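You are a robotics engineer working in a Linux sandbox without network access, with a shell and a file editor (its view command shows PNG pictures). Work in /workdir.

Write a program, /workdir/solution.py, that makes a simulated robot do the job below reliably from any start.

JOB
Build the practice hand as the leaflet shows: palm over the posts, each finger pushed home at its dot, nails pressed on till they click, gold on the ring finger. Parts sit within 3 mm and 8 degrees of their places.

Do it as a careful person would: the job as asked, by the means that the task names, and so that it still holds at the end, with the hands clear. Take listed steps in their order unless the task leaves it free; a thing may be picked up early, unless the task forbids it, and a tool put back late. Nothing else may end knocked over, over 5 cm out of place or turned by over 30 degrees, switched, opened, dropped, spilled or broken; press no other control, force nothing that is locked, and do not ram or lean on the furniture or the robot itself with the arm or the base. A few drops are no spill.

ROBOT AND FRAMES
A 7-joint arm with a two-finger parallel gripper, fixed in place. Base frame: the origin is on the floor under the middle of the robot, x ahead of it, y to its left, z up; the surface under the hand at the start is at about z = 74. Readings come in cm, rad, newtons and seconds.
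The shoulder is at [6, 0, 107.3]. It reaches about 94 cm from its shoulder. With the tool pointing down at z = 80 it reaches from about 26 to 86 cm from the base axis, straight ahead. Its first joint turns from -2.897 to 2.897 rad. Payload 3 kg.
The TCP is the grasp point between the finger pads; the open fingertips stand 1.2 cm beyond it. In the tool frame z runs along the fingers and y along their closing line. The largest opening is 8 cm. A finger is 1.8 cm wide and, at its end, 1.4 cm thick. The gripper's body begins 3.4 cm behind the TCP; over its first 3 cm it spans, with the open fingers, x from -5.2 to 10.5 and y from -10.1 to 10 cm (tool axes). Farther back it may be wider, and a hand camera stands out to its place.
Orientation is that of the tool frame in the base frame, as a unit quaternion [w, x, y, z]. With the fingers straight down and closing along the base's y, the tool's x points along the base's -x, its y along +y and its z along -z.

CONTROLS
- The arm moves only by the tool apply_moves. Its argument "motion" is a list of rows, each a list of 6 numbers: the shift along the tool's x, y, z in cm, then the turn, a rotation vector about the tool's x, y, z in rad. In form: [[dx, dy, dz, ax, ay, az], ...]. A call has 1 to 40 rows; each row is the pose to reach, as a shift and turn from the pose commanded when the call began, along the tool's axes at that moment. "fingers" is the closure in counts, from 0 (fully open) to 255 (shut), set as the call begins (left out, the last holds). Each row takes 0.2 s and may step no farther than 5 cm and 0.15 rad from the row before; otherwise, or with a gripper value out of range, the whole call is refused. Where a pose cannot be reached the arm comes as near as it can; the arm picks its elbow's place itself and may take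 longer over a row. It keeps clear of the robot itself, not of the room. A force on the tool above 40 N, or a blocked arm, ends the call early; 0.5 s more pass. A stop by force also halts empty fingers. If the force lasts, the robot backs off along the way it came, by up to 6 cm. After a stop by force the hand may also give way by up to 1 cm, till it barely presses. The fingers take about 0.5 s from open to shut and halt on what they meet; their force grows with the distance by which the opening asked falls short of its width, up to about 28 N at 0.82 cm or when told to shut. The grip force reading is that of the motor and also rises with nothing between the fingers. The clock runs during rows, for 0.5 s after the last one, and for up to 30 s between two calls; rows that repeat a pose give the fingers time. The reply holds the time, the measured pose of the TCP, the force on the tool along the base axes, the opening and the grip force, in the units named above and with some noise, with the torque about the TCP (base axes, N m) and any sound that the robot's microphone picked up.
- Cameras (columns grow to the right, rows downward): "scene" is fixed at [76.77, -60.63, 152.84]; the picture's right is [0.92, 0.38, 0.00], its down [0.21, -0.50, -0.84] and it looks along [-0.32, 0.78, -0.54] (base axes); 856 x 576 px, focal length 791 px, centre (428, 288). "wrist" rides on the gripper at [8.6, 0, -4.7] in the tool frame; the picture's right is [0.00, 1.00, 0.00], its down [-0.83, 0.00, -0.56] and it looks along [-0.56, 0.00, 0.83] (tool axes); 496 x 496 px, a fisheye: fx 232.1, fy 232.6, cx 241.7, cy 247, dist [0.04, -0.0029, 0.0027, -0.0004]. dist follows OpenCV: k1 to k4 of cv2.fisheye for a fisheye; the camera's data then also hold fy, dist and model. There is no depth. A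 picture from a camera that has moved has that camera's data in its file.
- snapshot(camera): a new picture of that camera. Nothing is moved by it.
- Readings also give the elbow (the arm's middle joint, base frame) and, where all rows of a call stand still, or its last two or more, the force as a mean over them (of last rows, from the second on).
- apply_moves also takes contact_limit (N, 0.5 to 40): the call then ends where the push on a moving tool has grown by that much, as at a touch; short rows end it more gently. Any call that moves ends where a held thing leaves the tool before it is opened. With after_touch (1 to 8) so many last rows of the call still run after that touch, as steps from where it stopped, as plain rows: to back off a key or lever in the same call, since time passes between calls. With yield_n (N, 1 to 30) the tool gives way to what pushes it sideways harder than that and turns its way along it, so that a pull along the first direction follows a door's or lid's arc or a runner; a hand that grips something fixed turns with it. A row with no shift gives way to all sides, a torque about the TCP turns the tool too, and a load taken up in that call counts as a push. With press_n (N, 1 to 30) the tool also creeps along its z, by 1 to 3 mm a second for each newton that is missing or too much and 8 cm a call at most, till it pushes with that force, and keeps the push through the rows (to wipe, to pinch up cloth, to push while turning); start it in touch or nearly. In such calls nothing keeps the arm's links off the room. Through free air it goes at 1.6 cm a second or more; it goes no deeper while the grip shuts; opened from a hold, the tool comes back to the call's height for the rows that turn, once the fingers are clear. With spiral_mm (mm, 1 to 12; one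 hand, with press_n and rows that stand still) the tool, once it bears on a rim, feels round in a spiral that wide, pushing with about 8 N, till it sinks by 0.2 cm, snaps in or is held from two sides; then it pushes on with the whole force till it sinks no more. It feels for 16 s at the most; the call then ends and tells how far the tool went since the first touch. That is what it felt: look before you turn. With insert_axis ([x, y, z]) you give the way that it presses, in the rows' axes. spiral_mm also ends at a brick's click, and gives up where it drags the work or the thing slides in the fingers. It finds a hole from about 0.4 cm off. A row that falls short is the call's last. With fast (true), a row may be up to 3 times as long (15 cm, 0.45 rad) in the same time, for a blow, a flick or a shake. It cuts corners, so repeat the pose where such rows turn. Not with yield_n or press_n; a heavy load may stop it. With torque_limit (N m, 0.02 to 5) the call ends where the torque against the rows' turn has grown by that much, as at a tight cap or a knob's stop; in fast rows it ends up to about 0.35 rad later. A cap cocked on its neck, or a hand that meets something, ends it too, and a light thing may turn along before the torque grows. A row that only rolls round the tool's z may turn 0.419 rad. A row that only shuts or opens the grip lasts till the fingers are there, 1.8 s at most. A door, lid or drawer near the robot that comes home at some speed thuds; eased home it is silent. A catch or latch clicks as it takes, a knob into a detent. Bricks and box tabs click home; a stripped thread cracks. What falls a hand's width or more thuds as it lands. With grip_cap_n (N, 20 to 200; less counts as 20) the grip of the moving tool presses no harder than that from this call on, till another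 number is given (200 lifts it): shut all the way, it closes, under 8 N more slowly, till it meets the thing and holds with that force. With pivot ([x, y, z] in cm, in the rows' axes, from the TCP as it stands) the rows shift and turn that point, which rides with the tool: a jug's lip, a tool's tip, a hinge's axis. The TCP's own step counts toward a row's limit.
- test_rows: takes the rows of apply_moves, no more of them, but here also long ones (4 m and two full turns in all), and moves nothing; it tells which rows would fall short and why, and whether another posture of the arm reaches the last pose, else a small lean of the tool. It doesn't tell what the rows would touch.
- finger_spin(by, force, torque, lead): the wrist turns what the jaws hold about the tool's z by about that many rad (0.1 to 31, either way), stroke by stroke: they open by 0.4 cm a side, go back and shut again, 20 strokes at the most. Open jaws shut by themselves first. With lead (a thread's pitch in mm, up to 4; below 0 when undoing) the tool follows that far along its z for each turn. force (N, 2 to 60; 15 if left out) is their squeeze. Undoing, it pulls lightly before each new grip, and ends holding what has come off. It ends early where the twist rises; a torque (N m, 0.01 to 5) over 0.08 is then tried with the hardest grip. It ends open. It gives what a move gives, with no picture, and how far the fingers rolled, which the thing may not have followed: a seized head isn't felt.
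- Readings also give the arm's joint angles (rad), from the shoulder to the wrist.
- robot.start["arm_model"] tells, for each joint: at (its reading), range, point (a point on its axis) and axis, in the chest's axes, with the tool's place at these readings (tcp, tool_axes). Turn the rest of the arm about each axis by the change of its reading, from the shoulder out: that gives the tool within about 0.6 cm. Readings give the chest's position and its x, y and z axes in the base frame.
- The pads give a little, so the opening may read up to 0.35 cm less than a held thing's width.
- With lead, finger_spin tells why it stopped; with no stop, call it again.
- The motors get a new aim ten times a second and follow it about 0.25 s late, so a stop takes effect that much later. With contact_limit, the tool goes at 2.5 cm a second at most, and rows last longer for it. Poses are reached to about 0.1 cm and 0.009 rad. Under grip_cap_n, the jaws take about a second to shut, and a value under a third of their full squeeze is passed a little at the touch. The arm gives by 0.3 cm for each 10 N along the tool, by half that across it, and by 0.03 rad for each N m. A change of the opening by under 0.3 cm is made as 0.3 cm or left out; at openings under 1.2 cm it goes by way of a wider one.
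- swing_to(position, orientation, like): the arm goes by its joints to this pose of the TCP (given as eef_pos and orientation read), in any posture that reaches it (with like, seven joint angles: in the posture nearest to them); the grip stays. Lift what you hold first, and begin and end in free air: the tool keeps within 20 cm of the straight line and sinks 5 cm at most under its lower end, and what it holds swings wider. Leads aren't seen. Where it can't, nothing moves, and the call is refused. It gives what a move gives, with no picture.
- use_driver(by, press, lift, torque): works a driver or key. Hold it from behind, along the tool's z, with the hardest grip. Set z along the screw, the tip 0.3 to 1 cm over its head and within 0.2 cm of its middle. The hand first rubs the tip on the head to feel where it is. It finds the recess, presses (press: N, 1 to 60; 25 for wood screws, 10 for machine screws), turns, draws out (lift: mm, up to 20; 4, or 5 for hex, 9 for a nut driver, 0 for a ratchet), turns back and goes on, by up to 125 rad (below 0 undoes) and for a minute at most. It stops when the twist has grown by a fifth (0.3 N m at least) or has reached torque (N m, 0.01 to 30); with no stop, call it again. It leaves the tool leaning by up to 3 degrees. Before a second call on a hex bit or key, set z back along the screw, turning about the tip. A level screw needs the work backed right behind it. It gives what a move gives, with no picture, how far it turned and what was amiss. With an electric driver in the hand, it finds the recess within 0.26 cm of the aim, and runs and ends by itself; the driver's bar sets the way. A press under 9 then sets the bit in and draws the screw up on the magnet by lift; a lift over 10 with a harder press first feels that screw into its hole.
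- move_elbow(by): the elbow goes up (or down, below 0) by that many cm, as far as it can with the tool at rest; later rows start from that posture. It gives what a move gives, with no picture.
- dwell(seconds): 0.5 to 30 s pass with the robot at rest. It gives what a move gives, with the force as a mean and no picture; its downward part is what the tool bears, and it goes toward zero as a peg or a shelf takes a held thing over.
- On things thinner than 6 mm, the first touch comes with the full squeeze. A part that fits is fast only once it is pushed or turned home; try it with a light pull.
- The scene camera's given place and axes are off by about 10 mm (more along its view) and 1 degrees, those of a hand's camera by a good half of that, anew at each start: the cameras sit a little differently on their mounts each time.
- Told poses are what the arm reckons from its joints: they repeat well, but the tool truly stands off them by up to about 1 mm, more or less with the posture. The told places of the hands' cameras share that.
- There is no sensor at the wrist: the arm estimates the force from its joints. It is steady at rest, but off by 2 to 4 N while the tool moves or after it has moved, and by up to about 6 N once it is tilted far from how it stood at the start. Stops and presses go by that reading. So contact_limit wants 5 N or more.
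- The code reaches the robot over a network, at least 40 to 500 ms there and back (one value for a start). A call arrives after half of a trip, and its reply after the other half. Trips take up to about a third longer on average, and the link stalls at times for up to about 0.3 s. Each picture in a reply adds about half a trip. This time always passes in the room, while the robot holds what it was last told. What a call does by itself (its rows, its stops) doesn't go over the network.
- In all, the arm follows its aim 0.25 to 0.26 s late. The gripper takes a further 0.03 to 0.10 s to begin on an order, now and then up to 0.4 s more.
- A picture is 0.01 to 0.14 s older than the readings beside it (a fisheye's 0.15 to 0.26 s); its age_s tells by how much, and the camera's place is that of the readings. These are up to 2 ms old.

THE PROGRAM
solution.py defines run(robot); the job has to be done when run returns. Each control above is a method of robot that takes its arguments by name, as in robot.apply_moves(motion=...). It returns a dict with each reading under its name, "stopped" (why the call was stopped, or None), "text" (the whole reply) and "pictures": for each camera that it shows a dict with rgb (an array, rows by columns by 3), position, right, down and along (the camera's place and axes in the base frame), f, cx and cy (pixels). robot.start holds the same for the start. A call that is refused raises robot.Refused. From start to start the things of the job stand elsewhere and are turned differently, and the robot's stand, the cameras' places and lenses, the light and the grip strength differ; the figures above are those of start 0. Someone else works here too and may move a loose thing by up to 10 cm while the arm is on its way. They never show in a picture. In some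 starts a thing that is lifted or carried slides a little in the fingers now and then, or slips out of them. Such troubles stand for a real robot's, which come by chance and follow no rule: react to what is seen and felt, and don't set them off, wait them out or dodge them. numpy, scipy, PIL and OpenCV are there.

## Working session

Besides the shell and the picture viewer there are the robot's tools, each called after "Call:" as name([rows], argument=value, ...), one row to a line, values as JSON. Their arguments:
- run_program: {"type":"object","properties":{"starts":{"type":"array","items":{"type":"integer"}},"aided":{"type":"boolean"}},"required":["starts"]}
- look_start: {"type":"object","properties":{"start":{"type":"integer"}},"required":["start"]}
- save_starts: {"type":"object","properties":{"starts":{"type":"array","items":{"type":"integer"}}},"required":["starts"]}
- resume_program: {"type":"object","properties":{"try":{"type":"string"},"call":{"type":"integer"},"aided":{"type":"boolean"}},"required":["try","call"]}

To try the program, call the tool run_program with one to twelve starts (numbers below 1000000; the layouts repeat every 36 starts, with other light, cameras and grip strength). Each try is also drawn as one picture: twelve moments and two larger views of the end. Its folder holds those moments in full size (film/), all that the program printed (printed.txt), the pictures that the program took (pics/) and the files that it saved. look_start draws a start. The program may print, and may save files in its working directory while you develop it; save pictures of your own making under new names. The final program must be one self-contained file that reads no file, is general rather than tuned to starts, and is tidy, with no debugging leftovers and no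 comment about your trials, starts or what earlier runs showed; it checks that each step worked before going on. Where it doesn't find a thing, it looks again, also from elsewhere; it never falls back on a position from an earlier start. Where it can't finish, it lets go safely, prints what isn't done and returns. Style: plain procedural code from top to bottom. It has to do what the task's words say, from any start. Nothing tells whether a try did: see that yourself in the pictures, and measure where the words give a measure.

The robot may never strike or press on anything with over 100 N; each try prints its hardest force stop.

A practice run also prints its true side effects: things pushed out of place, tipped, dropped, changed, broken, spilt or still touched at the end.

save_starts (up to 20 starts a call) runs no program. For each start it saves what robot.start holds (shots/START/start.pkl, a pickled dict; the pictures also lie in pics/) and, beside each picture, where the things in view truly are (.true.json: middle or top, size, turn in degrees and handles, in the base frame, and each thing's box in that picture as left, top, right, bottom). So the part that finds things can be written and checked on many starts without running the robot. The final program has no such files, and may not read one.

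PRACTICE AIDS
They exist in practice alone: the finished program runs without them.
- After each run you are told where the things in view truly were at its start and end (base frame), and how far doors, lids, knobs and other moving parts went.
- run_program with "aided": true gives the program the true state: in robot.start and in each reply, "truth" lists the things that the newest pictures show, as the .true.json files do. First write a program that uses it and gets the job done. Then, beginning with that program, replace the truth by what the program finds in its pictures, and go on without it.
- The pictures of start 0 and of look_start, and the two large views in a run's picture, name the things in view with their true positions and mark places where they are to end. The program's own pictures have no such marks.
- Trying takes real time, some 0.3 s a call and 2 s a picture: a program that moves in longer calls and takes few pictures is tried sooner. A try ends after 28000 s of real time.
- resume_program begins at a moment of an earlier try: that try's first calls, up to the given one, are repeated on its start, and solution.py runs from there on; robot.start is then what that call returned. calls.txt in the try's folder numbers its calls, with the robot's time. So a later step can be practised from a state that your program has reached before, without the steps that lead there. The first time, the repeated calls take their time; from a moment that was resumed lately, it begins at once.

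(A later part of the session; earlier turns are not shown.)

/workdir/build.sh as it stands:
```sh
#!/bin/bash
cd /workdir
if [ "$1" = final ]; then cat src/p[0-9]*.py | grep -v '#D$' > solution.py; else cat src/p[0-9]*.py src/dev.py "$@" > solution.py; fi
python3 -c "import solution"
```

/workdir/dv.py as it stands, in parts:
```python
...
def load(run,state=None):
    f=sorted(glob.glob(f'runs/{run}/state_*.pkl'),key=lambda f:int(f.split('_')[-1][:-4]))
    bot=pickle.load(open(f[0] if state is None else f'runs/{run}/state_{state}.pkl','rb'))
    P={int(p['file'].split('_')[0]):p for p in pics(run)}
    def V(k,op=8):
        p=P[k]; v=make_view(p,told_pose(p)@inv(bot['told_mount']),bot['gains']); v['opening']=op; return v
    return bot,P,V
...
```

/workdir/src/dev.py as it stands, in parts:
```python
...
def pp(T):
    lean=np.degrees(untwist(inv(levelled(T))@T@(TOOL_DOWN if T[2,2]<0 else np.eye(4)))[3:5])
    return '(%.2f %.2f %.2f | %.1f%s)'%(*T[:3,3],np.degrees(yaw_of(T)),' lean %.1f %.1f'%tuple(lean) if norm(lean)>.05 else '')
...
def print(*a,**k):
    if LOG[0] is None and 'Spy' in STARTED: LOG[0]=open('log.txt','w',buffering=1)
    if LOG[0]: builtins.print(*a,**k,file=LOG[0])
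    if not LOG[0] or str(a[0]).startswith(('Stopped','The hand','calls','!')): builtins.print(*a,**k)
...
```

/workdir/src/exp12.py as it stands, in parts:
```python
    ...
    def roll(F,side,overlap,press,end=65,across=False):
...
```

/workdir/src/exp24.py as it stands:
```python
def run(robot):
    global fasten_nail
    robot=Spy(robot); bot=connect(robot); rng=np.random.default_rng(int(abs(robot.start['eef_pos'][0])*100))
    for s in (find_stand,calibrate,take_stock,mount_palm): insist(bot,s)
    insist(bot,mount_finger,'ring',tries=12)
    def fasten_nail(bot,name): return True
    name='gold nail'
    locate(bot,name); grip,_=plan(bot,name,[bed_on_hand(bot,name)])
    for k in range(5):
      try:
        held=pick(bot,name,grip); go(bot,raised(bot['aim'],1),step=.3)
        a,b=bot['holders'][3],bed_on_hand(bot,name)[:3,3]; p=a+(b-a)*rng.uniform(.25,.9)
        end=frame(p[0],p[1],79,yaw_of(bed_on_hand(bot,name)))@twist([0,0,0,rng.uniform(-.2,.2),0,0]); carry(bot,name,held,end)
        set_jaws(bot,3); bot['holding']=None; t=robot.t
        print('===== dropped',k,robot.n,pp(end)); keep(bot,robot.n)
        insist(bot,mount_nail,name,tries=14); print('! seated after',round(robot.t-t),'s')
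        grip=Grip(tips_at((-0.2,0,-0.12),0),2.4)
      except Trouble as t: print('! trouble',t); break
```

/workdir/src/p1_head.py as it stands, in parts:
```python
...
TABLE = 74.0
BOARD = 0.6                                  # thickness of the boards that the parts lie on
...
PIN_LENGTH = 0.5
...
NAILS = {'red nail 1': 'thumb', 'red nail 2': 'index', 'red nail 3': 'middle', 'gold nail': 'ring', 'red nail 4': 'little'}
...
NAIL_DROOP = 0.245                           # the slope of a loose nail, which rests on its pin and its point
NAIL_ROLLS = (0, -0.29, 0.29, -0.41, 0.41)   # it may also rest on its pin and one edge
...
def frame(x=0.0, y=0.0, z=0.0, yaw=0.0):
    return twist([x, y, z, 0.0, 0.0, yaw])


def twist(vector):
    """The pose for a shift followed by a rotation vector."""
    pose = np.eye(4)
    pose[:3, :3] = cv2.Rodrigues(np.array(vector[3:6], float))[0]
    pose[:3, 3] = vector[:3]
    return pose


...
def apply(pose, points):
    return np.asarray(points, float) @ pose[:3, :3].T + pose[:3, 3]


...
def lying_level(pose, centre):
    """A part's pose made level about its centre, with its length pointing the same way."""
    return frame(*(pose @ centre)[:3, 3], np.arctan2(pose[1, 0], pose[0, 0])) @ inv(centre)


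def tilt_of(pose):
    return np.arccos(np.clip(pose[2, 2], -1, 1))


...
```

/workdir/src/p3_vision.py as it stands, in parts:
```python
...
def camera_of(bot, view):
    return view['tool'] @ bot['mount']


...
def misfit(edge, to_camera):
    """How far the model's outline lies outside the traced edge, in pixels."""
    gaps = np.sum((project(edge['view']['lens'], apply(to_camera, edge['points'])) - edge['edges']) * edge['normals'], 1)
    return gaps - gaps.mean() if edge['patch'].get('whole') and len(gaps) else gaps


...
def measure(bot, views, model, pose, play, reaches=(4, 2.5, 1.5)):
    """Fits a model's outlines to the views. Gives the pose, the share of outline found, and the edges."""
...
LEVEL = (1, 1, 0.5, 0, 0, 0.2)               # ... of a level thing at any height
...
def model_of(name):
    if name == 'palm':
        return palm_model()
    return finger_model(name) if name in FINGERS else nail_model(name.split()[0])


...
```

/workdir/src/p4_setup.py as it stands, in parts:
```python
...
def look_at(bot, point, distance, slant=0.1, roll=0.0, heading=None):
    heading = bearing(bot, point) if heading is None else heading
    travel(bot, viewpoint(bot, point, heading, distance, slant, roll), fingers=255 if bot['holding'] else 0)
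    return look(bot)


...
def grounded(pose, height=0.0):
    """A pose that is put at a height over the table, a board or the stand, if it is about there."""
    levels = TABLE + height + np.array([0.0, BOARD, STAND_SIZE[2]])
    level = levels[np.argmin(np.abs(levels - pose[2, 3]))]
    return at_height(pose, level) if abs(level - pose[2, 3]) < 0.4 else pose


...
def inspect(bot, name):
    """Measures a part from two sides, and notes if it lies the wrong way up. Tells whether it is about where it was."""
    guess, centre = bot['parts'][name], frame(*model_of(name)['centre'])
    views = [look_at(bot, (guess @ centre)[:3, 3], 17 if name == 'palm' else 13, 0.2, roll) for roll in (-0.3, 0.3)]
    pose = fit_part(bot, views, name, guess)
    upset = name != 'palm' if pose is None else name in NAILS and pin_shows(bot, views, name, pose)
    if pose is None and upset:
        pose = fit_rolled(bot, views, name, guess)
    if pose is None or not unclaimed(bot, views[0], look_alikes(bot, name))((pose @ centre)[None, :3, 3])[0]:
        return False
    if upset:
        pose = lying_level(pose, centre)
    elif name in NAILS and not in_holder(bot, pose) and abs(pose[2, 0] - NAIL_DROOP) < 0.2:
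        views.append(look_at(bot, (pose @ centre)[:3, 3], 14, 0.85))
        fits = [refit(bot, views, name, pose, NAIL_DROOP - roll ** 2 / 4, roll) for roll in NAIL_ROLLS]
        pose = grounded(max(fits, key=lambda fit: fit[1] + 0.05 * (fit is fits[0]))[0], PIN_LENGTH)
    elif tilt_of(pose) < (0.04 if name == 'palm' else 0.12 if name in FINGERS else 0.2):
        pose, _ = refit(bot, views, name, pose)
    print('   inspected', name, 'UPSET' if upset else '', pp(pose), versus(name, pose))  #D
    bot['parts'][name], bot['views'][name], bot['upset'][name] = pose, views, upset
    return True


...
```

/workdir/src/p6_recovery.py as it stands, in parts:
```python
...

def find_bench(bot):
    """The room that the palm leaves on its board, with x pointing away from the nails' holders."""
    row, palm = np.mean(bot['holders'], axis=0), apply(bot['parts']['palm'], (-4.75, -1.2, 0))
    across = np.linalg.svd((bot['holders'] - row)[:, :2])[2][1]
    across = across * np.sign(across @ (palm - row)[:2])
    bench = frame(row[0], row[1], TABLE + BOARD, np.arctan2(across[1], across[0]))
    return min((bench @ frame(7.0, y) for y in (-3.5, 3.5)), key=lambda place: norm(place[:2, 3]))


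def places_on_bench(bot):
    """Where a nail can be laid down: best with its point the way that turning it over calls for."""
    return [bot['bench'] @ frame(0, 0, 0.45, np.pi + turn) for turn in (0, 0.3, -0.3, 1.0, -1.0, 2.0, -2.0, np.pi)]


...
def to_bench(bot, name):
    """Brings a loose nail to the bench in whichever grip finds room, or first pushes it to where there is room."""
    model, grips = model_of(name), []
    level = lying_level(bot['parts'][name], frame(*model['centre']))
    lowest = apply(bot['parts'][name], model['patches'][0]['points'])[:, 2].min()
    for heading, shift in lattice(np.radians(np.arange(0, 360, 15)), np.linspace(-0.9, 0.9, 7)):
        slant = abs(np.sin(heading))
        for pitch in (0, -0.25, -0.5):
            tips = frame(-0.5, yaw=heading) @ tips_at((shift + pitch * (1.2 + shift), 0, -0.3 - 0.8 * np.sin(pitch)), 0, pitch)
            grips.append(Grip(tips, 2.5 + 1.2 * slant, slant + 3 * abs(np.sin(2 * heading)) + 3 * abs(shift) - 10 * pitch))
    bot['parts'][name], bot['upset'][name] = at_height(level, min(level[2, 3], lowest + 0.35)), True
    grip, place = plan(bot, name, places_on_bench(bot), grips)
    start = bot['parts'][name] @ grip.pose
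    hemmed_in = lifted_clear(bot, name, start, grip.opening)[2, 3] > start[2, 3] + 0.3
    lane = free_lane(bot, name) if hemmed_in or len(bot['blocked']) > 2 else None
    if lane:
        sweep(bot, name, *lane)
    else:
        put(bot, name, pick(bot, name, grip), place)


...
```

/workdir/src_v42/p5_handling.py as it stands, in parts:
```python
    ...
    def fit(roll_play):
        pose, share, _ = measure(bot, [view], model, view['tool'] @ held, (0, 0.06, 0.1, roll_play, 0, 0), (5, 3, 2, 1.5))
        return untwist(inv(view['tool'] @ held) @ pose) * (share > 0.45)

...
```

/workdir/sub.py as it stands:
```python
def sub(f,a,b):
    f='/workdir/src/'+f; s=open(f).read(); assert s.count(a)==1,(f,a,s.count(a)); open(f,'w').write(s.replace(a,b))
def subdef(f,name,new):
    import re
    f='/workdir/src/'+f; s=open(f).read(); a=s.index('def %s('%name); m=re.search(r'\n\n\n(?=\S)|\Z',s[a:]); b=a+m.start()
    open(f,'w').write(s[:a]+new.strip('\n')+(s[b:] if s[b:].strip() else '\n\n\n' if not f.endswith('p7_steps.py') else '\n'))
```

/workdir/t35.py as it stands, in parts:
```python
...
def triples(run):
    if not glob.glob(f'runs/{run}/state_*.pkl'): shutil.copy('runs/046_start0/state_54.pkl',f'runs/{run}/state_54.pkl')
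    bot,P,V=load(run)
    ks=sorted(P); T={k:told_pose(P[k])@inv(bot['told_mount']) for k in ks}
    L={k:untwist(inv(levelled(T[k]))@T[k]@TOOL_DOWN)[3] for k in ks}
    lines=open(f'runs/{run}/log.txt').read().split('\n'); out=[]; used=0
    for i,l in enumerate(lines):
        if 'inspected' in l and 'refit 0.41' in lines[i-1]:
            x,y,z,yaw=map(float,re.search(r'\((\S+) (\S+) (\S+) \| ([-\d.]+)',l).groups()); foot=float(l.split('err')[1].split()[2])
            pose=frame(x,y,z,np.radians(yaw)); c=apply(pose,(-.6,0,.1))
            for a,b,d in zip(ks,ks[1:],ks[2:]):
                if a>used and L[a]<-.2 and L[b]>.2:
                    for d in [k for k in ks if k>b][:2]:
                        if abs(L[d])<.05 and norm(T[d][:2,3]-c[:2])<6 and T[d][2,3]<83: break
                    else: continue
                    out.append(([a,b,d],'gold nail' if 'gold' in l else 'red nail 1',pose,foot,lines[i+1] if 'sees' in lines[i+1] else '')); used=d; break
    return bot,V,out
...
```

```bash
cd /workdir && cat > t37.py <<'EOF'
from dv import *
data=pickle.load(open('tmp/rolls.pkl','rb'))
for bot,views,name,pose,lab,k in data:
    m=model_of(name); m['patches'][0]['whole']=True; c=frame(*m['centre']); out=[]; free=[]
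    for r in NAIL_ROLLS:
        g=pose@c@twist([0,0,0,r,0,0])@twist([0,0,0,0,-NAIL_DROOP+r*r/4,0])@inv(c)
        p,s,e=measure(bot,views,m,g,LEVEL,(3,2,1.5))
        sc=lambda p,e: sum(np.exp(-4*misfit(q,inv(camera_of(bot,q['view']))@p)**2).sum() for q in e)/sum(q['sought'] for q in e)
        out.append(sc(p,e))
        p2,s2,e2=measure(bot,views,m,p,(1,1,.5,1,0,.2),(2,2,1.5)); free.append((sc(p2,e2),np.degrees(np.arcsin(p2[2,1]))))
    print(k,name[:4],lab,np.round(out,2),'->',round(np.degrees(NAIL_ROLLS[np.argmax(out)])),'margin %.2f'%(out[0]-max(out[1:])),'free %.2f %.0f'%max(free),np.round([f[1] for f in free]))
EOF
python3 t37.py
```

```text
92 gold -23 [0.53 0.66 0.4  0.68 0.35] -> -23 margin -0.14 free 0.68 -22 [-22. -22. -22. -22. -22.]
113 gold -23 [0.53 0.62 0.37 0.66 0.35] -> -23 margin -0.14 free 0.66 -25 [-24. -24. -23. -25. -24.]
133 gold 0 [0.62 0.56 0.5  0.53 0.45] -> 0 margin 0.05 free 0.63 -4 [-5. -5. -4. -6. -6.]
153 gold 17 [0.6  0.48 0.67 0.45 0.6 ] -> 17 margin -0.07 free 0.69 13 [12. 12. 13. 13. 13.]
172 gold 0 [0.69 0.64 0.53 0.55 0.47] -> 0 margin 0.05 free 0.69 -1 [-2. -1. -1. -2. -1.]
213 red  23 [0.38 0.33 0.63 0.34 0.65] -> 23 margin -0.27 free 0.65 22 [ 24.  23.  22. -16.  22.]
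233 red  20 [0.53 0.44 0.75 0.44 0.68] -> 17 margin -0.22 free 0.75 19 [20. 20. 19. 20. 19.]
252 red  0 [0.78 0.63 0.6  0.55 0.45] -> 0 margin 0.15 free 0.78 2 [2. 1. 2. 1. 1.]
272 red  -23 [0.52 0.64 0.49 0.69 0.41] -> -23 margin -0.17 free 0.69 -23 [-13. -23.   7. -23.  13.]
292 red  23 [0.38 0.33 0.6  0.33 0.66] -> 23 margin -0.27 free 0.67 22 [ 23.  24.  23. -37.  22.]
128 gold 23 [0.46 0.39 0.53 0.33 0.56] -> 23 margin -0.10 free 0.55 22 [20. 20. 20. 20. 22.]
181 gold 0 [0.55 0.54 0.48 0.52 0.39] -> 0 margin 0.01 free 0.55 2 [ 2. -2.  1. -6.  1.]
139 gold 0 [0.74 0.58 0.7  0.49 0.59] -> 0 margin 0.04 free 0.78 7 [7. 7. 7. 7. 7.]
156 gold 0 [0.74 0.52 0.73 0.42 0.66] -> 0 margin 0.01 free 0.77 6 [6. 6. 7. 6. 7.]
173 gold 0 [0.73 0.54 0.69 0.4  0.65] -> 0 margin 0.04 free 0.75 3 [3. 4. 5. 4. 6.]
190 gold 0 [0.78 0.54 0.73 0.42 0.67] -> 0 margin 0.05 free 0.80 5 [4. 4. 5. 5. 5.]
205 gold 23 [0.56 0.45 0.67 0.44 0.7 ] -> 23 margin -0.14 free 0.70 25 [28. 25. 21. 25. 25.]
226 gold 23 [0.45 0.39 0.53 0.35 0.51] -> 17 margin -0.08 free 0.53 22 [ 30.  22.  18. -11.  22.]
249 gold 0 [0.59 0.44 0.57 0.38 0.55] -> 0 margin 0.02 free 0.63 9 [11.  9. 12.  6. 12.]
272 gold -17 [0.6  0.53 0.56 0.44 0.56] -> 0 margin 0.04 free 0.62 -4 [-4. -4. -4. -4. -3.]
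342 gold 23 [0.57 0.45 0.63 0.38 0.65] -> 23 margin -0.08 free 0.66 18 [17. 17. 16. 16. 18.]
363 gold 23 [0.53 0.38 0.59 0.26 0.59] -> 23 margin -0.06 free 0.62 25 [25. 23. 22. 17. 23.]
385 gold 0 [0.68 0.54 0.62 0.41 0.58] -> 0 margin 0.06 free 0.68 2 [2. 3. 3. 2. 4.]
```

```bash
cd /workdir && cat > /tmp/e.py <<'EOF'
from sub import *
subdef('p4_setup.py','refit','''
def refit(bot, views, model, pose, droop=0.0, roll=0.0):
    """Fits a part anew at a given slope and roll. Gives its pose, and how closely its outline agrees."""
    centre = frame(*model['centre'])
    guess = lying_level(pose, centre) @ centre @ twist([0, 0, 0, roll, 0, 0]) @ twist([0, 0, 0, 0, -droop, 0]) @ inv(centre)
    pose, _, edges = measure(bot, views, model, guess, LEVEL, (3, 2, 1.5))
    closeness = sum(np.exp(-4 * misfit(edge, inv(camera_of(bot, edge['view'])) @ pose) ** 2).sum() for edge in edges)
    print('      refit', round(roll, 2), round(closeness / (1 + sum(edge['sought'] for edge in edges)), 2), pp(pose))  #D
    return pose, closeness / (1 + sum(edge['sought'] for edge in edges))


def rest_of_nail(bot, views, name, pose):
    """Tells apart the ways in which a loose nail can rest, by the shape of its outline, and gives its pose."""
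    model = model_of(name)
    model['patches'][0]['whole'] = True
    views = views + [look_at(bot, apply(pose, model['centre']), 14, 0.85)]
    fits = [refit(bot, views, model, pose, NAIL_DROOP - roll ** 2 / 4, roll) for roll in NAIL_ROLLS]
    return grounded(max(fits, key=lambda fit: fit[1])[0], PIN_LENGTH)
''')
s=open('src/p4_setup.py').read(); a=s.index("        views.append(look_at(bot, (pose @ centre)"); b=s.index("    elif tilt_of(pose) < (0.04")
s=s[:a]+"        pose = rest_of_nail(bot, views, name, pose)\n"+s[b:]; s=s.replace("pose, _ = refit(bot, views, name, pose)","pose, _ = refit(bot, views, model_of(name), pose)"); open('src/p4_setup.py','w').write(s)
EOF
PYTHONPATH=. python3 /tmp/e.py; sed -i 's/for k in range(5)/for k in range(4)/' src/exp24.py; ./build.sh src/exp24.py
```

```text
(no output)
```

Call:
run_program(starts=[29,14], aided=true)

```text
start 29: the program ran to its end; ended at 964 s after 523 calls; force stops 0; side effects: none; picture: runs/050_start29/film.png
truly, at the start (base frame, cm): practice stand middle [58.0, 48.9, 76.2], turned -38.0 degrees; practice palm middle [76.2, 31.9, 75.9], turned -49.0 degrees; practice ring finger middle [30.1, 75.4, 75.4], turned -54.0 degrees; practice thumb middle [32.6, 71.5, 75.4], turned -61.0 degrees; practice middle finger middle [34.9, 68.0, 75.4], turned -57.0 degrees; practice little finger middle [37.1, 64.5, 75.4], turned -52.0 degrees; practice index finger middle [39.6, 60.7, 75.4], turned -59.0 degrees; practice nail middle [76.9, 19.3, 76.0], turned -49.0 degrees; practice nail middle [79.6, 21.7, 76.0], turned -49.0 degrees; practice nail middle [82.3, 24.0, 76.0], turned -49.0 degrees; practice nail middle [85.0, 26.4, 76.0], turned -49.0 degrees; practice nail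 middle [87.8, 28.8, 76.0], turned -49.0 degrees
truly, at the end (base frame, cm): practice stand middle [58.0, 48.9, 76.2], turned -38.0 degrees; practice palm middle [60.1, 51.6, 76.6], turned -39.0 degrees; practice ring finger middle [51.7, 45.8, 76.1], turned -46.0 degrees; practice thumb middle [32.6, 71.5, 75.4], turned -61.0 degrees; practice middle finger middle [34.9, 68.0, 75.4], turned -57.0 degrees; practice little finger middle [37.1, 64.5, 75.4], turned -52.0 degrees; practice index finger middle [39.6, 60.7, 75.4], turned -59.0 degrees; practice nail middle [76.1, 19.2, 76.0], turned -49.0 degrees; practice nail middle [78.9, 21.5, 76.0], turned -49.0 degrees; practice nail middle [81.7, 23.8, 76.0], turned -50.0 degrees; practice nail middle [49.2, 43.3, 76.7], turned -46.0 degrees; practice nail middle [87.2, 28.4, 76.0], turned -48.0 degrees; palm board middle [77.4, 29.7, 75.0], turned -50.0 degrees; finger board middle [34.8, 68.0, 74.3], turned -57.0 degrees; practice hand leaflet middle [80.5, 66.6, 87.3], turned -47.0 degrees
! seated after 294 s
! seated after 265 s
! seated after 90 s
! seated after 89 s

start 14: the program ran to its end; ended at 1159 s after 614 calls; force stops 0; side effects: none; picture: runs/050_start14/film.png
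truly, at the start (base frame, cm): practice stand middle [40.6, 47.9, 76.2], turned -41.0 degrees; practice palm middle [64.1, 34.8, 75.9], turned 136.0 degrees; practice ring finger middle [14.1, 74.1, 75.4], turned -47.0 degrees; practice thumb middle [17.0, 70.6, 75.4], turned -54.0 degrees; practice middle finger middle [19.7, 67.4, 75.4], turned -50.0 degrees; practice little finger middle [22.3, 64.2, 75.4], turned -45.0 degrees; practice index finger middle [28.8, 62.9, 75.4], turned 129.0 degrees; practice nail middle [64.0, 17.6, 76.0], turned -40.0 degrees; practice nail middle [66.3, 20.3, 76.0], turned -40.0 degrees; practice nail middle [68.7, 23.1, 76.0], turned -40.0 degrees; practice nail middle [71.0, 25.8, 76.0], turned -40.0 degrees; practice nail middle [73.3, 28.6, 76.0], turned -40.0 degrees; finger board middle [19.7, 67.3, 74.3], turned -50.0 degrees
truly, at the end (base frame, cm): practice stand middle [35.6, 42.5, 76.2], turned -40.0 degrees; practice palm middle [38.0, 44.9, 76.6], turned -39.0 degrees; practice ring finger middle [29.4, 39.0, 76.1], turned -47.0 degrees; practice thumb middle [17.0, 70.6, 75.4], turned -54.0 degrees; practice middle finger middle [19.7, 67.4, 75.4], turned -50.0 degrees; practice little finger middle [22.3, 64.2, 75.4], turned -45.0 degrees; practice index finger middle [28.8, 62.9, 75.4], turned 129.0 degrees; practice nail middle [63.7, 17.9, 76.0], turned -42.0 degrees; practice nail middle [66.1, 20.6, 76.0], turned -42.0 degrees; practice nail middle [68.5, 23.3, 76.0], turned -42.0 degrees; practice nail middle [26.9, 36.7, 76.7], turned -44.0 degrees; practice nail middle [73.2, 28.8, 76.0], turned -42.0 degrees; finger board middle [19.7, 67.3, 74.3], turned -50.0 degrees; palm board middle [63.4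, 28.5, 75.0], turned -41.0 degrees; practice hand leaflet middle [60.5, 66.1, 87.3], turned -44.0 degrees
! seated after 147 s
! seated after 494 s
! seated after 136 s
! seated after 96 s
```

```bash
cd /workdir; grep "^stand\|^posts\|   hand\|Trying\|gripped palm\|set down palm" runs/050_start14/log.txt | head -9 | cut -c1-120; for d in 050_start29 050_start14; do echo "## $d"; awk '/dropped/{f=1} f' runs/$d/log.txt | grep "dropped\|inspected\|gripped\|Trying\|pin [-0-9]\|sweep\|trail -1.3\|nail on\|limit at" | sed 's/gold nail//; s/err (\S* \S* \(\S*\).*/foot \1/; s/\(gripped *[0-9.]*\).*/\1/' | cut -c1-110; done
```

```text
stand 0.85 (40.79 47.30 75.30 | 50.0) err (-0.33 -0.54 0.00 | 1.0)
stand 0.82 (40.74 47.48 75.30 | 49.1) err (-0.23 -0.38 0.00 | 0.1)
posts 0.0 0.06 (45.31 54.35 75.30 | 42.0) err (7.13 0.14 0.00 | -8.0)
stand 0.88 (35.52 42.26 75.30 | 49.7) err (-0.23 -0.09 0.00 | -0.3)
stand 0.85 (35.50 42.23 75.30 | 49.3) err (-0.27 -0.09 0.00 | -0.7)
posts 0.53 0.79 (39.96 49.39 75.30 | 49.7) err (-0.02 -0.05 0.00 | -0.3)
   gripped palm 5.18 (0.00 -0.01 -0.01 | 0.0)
   set down palm (0.03 0.03 -0.08 | -0.3 lean 0.4 0.1)
   hand 0.56 0.88 (39.93 49.37 75.24 | 49.5) err (-0.04 -0.02 -0.06 | -0.5)
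## 050_start29
===== dropped 0 97 (63.09 37.37 79.00 | 44.3 lean 6.2 0.0)
   inspected   (62.38 36.92 75.80 | 52.2 lean 15.5 -14.0) foot 0.60
   gripped  1.27
   inspected  UPSET (75.74 27.73 74.99 | -52.8) foot 0.49
   trail -1.3 1.33 2.0 [1.4, -0.3, 0.9]
   inspected  UPSET (72.78 27.70 74.94 | -165.5) foot 0.04
   gripped  1.24
   inspected  UPSET (75.52 27.58 74.83 | -49.4) foot -0.07
   trail -1.3 1.4 1.7 [3.0, -1.5, 0.6]
   inspected   (73.37 29.71 75.10 | 129.1 lean -22.5 -13.1) foot 0.50
   inspected   (73.57 29.83 75.10 | 130.0 lean 0.2 -14.0) foot 0.50
   gripped  1.24
   pin 0 0 (0.04 -0.06 0.15 | 0.2 lean 0.3 0.0)
   nail on  0.82 0.97 (0.00 -0.08 0.21 | 1.0)
   gripped  1.24
===== dropped 1 259 (59.47 39.06 79.00 | 44.2 lean -11.0 -0.0)
   inspected   (59.01 38.68 75.80 | 45.7 lean 22.3 -13.5) foot 0.60
   gripped  0.93
   inspected  UPSET (75.44 27.31 74.83 | -48.9) foot -0.07
Trying again: the jaws did not get the nail
   inspected  UPSET (83.26 26.95 74.83 | -45.0) foot -0.07
   gripped  2.54
   inspected  UPSET (75.34 27.29 74.85 | -49.7) foot -0.05
   trail -1.3 1.4 2.1 [2.1, -1.0, 1.0]
   inspected   (73.61 29.21 75.10 | 135.1 lean 0.0 -14.0) foot 0.50
   gripped  1.24
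   pin 0 0 (0.04 0.05 0.13 | 0.4 lean 0.1 -0.3)
   nail on  0.81 0.97 (0.02 0.07 0.18 | 0.2)
   gripped  1.24
===== dropped 2 411 (63.94 36.99 79.00 | 44.2 lean 9.2 -0.0)
   inspected   (63.23 36.48 75.80 | 42.6 lean -15.6 -13.8) foot 0.50
   gripped  1.27
   inspected   (75.47 27.47 75.10 | -49.6 lean -0.1 -14.0) foot 0.40
   gripped  1.24
   pin 0 0 (0.05 -0.00 0.13 | 0.0 lean 0.0 -0.5)
   nail on  0.81 0.96 (0.01 0.03 0.20 | 1.1)
   gripped  1.24
===== dropped 3 471 (58.36 39.60 79.00 | 44.2 lean 3.7 0.0)
   inspected   (58.03 38.85 75.80 | 37.8 lean 15.8 -13.6) foot 0.50
   gripped  1.27
   inspected   (75.52 27.62 75.10 | -48.9 lean -0.1 -14.0) foot 0.40
   gripped  1.24
   pin 0 0 (0.05 -0.02 0.13 | -0.1 lean 0.2 -0.1)
   nail on  0.81 0.97 (0.02 0.01 0.21 | 0.5)
## 050_start14
===== dropped 0 113 (48.06 32.14 79.00 | 41.9 lean 7.0 0.0)
   inspected   (47.31 28.16 74.50 | 45.3 lean 22.3 -13.4) foot 0.60
   gripped  1.12
   inspected   (61.44 25.28 75.10 | -31.1 lean 22.1 -13.9) foot 0.50
   inspected   (61.45 25.51 75.10 | -34.8 lean -0.1 -14.0) foot 0.50
   gripped  1.19
   pin 0 0 (0.02 -0.05 0.24 | -0.1 lean 0.1 -0.1)
   nail on  0.8 0.93 (0.02 0.02 0.20 | -0.7)
   gripped  1.22
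===== dropped 1 200 (37.44 34.74 79.00 | 42.5 lean 2.7 0.0)
   inspected   (37.13 34.03 75.80 | 39.1 lean 22.3 -13.5) foot 0.60
   gripped  1.09
   inspected   (61.47 25.30 75.10 | -34.6 lean 22.5 -13.2) foot 0.60
   inspected   (61.49 25.56 75.10 | -33.5 lean 15.4 -14.1) foot 0.50
   inspected   (61.56 25.69 75.10 | -33.5 lean -0.1 -14.0) foot 0.60
   gripped  1.16
Trying again: the  sits badly in the jaws
   inspected   (61.61 25.70 75.10 | -36.6 lean -15.7 -13.8) foot 0.60
   gripped  2.51
   inspected   (61.35 24.85 75.10 | -44.4 lean 22.5 -13.1) foot 0.60
   inspected   (61.33 24.89 75.10 | -47.0 lean 22.5 -13.2) foot 0.60
   inspected   (61.43 25.06 75.10 | -45.4 lean 15.5 -14.0) foot 0.50
   inspected   (61.52 25.15 75.10 | -42.7 lean 15.3 -14.2) foot 0.50
   inspected   (61.62 25.48 75.10 | -49.1 lean -15.9 -13.5) foot 0.60
   inspected   (61.49 25.44 75.10 | -47.3 lean -0.3 -14.0) foot 0.50
   gripped  1.22
   pin 0 0 (-0.05 0.03 0.46 | -0.1 lean -0.2 -0.2)
   pin 0.14 0.0 (0.14 0.02 0.41 | -0.1 lean -0.1 -0.2)
   pin 0.07 0.12 (0.08 0.11 0.37 | -0.1 lean -0.1 -0.2)
   pin -0.07 0.12 (-0.04 0.08 0.34 | -0.1 lean -0.2 -0.2)
   pin -0.14 0.0 (-0.16 0.03 0.12 | -0.1 lean -0.2 -0.2)
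   nail on  0.79 0.9 (0.05 0.11 0.20 | -1.8)
   gripped  1.22
===== dropped 2 482 (36.20 35.04 79.00 | 42.5 lean -7.3 -0.0)
   inspected   (35.45 34.61 75.80 | 42.8 lean -22.3 -13.4) foot 0.60
   gripped  1.12
   inspected   (61.46 25.27 75.10 | -47.9 lean -22.3 -13.5) foot 0.50
   inspected   (61.30 25.18 75.10 | -45.4 lean -0.1 -14.0) foot 0.50
   gripped  1.22
   pin 0 0 (-0.02 -0.00 0.14 | -0.2 lean 0.2 -0.2)
   nail on  0.8 0.93 (-0.01 0.09 0.22 | -1.9)
   gripped  1.22
===== dropped 3 563 (43.58 33.16 79.00 | 42.6 lean -0.7 -0.0)
   inspected   (43.07 32.72 75.80 | 43.2 lean 0.0 -14.0) foot 0.50
   gripped  1.25
   inspected   (61.45 25.22 75.10 | -37.5 lean -0.2 -14.0) foot 0.50
   gripped  1.19
   pin 0 0 (0.00 -0.08 0.25 | 0.1 lean 0.1 -0.1)
   nail on  0.8 0.91 (-0.08 0.03 0.23 | 1.7)
```

```bash
cd /workdir && grep -B22 -A8 "did not get the nail" runs/050_start29/log.txt | cut -c1-150; grep -c "pinch" runs/0{45,49,50}_*/log.txt; grep -h "trail" runs/050_start29/log.txt | cut -c1-80 | head -12
```

```text
   elbow [31.  6.  9.] [ 0.7  1.1 -0.5  1.3  0.5  0.9  1. ]
   hand 0.91 0.96 (62.08 56.15 75.27 | 51.7) err (0.05 0.04 -0.03 | -0.3)
   finger ring 0.98 0.99 (-0.01 -0.04 0.07 | 0.1)
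   inspect gold nail [0.89 0.86] (75.39 27.36 75.05 | -48.1)
   loose fit 0.92 (75.47 27.32 74.89 | -48.0 lean 9.7 -5.4)
   pin shows 0.83
   inspected gold nail UPSET (75.44 27.31 74.83 | -48.9) err (-1.19 -0.06 -0.07 | 179.1)
   elbow [32. -2.  7.] [ 0.2  1.1  0.2  1.1  0.1  1.1 -2. ]
   pinch 1.37 1.33 0.1
   pinch 1.36 1.33 0.0
   pinch 1.35 1.33 0.0
   pinch 1.34 1.33 0.1
   pinch 1.33 1.33 0.1
   pinch 1.32 1.33 0.0
   pinch 1.31 1.33 0.0
   pinch 1.3 1.33 0.1
   pinch 1.29 1.33 0.0
   pinch 1.28 1.24 0.1
   pinch 1.27 1.24 0.1
   pinch 1.26 1.24 0.1
   pinch 1.25 1.24 0.1
   pinch 1.24 1.24 0.0
Trying again: the jaws did not get the nail
   elbow [31. -2. 10.] [ 0.2  1.   0.2  1.1  0.1  1.1 -2. ]
   hand 0.94 0.97 (62.05 56.11 75.30 | 51.8) err (0.00 0.04 0.00 | -0.2)
   finger ring 0.98 0.95 (0.01 -0.04 0.06 | -0.1)
   inspect gold nail [0. 0.] (75.44 27.31 74.83 | -48.9)
   rolled gold nail [0. 0.] (75.44 27.31 74.83 | -48.9)
   search gold nail 0.86 (82.77 26.94 75.70 | -42.4)
   inspect gold nail [0.74 0.78] (82.78 27.01 75.70 | -43.9)
   loose fit 0.99 (83.29 26.95 74.90 | -44.3 lean 5.8 -6.1)
runs/045_start101/log.txt:2
runs/045_start70/log.txt:0
runs/045_start72/log.txt:0
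runs/045_start73/log.txt:1
runs/045_start82/log.txt:0
runs/045_start87/log.txt:0
runs/045_start92/log.txt:0
runs/045_start97/log.txt:0
runs/049_start29/log.txt:4
runs/049_start8/log.txt:0
runs/050_start14/log.txt:0
runs/050_start29/log.txt:27
   trail -1.3 1.33 2.0 [1.4, -0.3, 0.9]
   trail -0.5 1.33 1.4 [3.5, -1.3, 1.2]
   trail 0.2 1.3 0.6 [2.2, -1.6, -2.0]
   trail 0.9 1.27 0.1 [2.6, -1.2, -1.1]
   trail 1.6 1.27 0.1 [3.0, -0.8, -0.3]
   trail 2.0 1.27 0.1 [2.0, -0.1, -0.3]
   trail 2.4 1.27 0.2 [1.5, -2.7, -0.5]
   trail 2.8 1.27 0.1 [0.2, -1.2, 0.6]
   trail 3.2 1.27 0.0 [0.9, -0.9, -0.7]
   trail -1.3 1.4 1.7 [3.0, -1.5, 0.6]
   trail -0.5 1.4 1.3 [3.2, 1.2, -0.6]
   trail 0.2 1.4 2.3 [2.4, -0.4, 1.7]
```

```bash
cd /workdir && cat > /tmp/e.py <<'EOF'
from sub import *
sub('p6_recovery.py',"""        for pitch in (0, -0.25, -0.5):
""","""        for pitch, cost in ((0, 0), (-0.25, 2.5), (-0.5, 5), (-0.7, 45)):
""")
sub('p6_recovery.py',"3 * abs(shift) - 10 * pitch))","3 * abs(shift) + cost))")
subdef('p6_recovery.py','find_bench','''
def find_bench(bot):
    """The room that the palm leaves on its board, with x pointing away from the straightest four of the nails' holders."""
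    def axes(points):
        return np.linalg.svd((points - points.mean(0))[:, :2])

    four = min((np.delete(bot['holders'], k, axis=0) for k in range(len(NAILS))), key=lambda points: axes(points)[1][1])
    along, across = axes(four)[2]
    row = four.mean(0)[:2] + along * np.median((bot['holders'] - four.mean(0))[:, :2] @ along)
    across = across * np.sign(across @ (apply(bot['parts']['palm'], (-4.75, -1.2, 0))[:2] - row))
    bench = frame(*row, TABLE + BOARD, np.arctan2(across[1], across[0]))
    return min((bench @ frame(7.0, y) for y in (-3.5, 3.5)), key=lambda place: norm(place[:2, 3]))
''')
EOF
PYTHONPATH=. python3 /tmp/e.py; ./build.sh; cat > t38.py <<'EOF'
from dv import *
for d in sorted(glob.glob('runs/045_*')):
    f=sorted(glob.glob(d+'/state_*.pkl'),key=lambda f:int(f.split('_')[-1][:-4]))[0]; bot=pickle.load(open(f,'rb'))
    print(pp(inv(bot['bench'])@find_bench(bot)))
EOF
python3 t38.py; rm -rf src_v51; cp -r src src_v51
```

```text
(0.03 0.06 0.00 | -0.2)
(0.00 0.08 0.00 | 0.2)
(0.01 0.02 0.00 | 0.1)
(0.01 0.11 0.00 | -0.0)
(-0.00 0.04 0.00 | -0.1)
(0.00 -0.02 0.00 | 0.3)
(-0.04 0.12 0.00 | 0.3)
(-0.02 -0.01 0.00 | -0.0)
```

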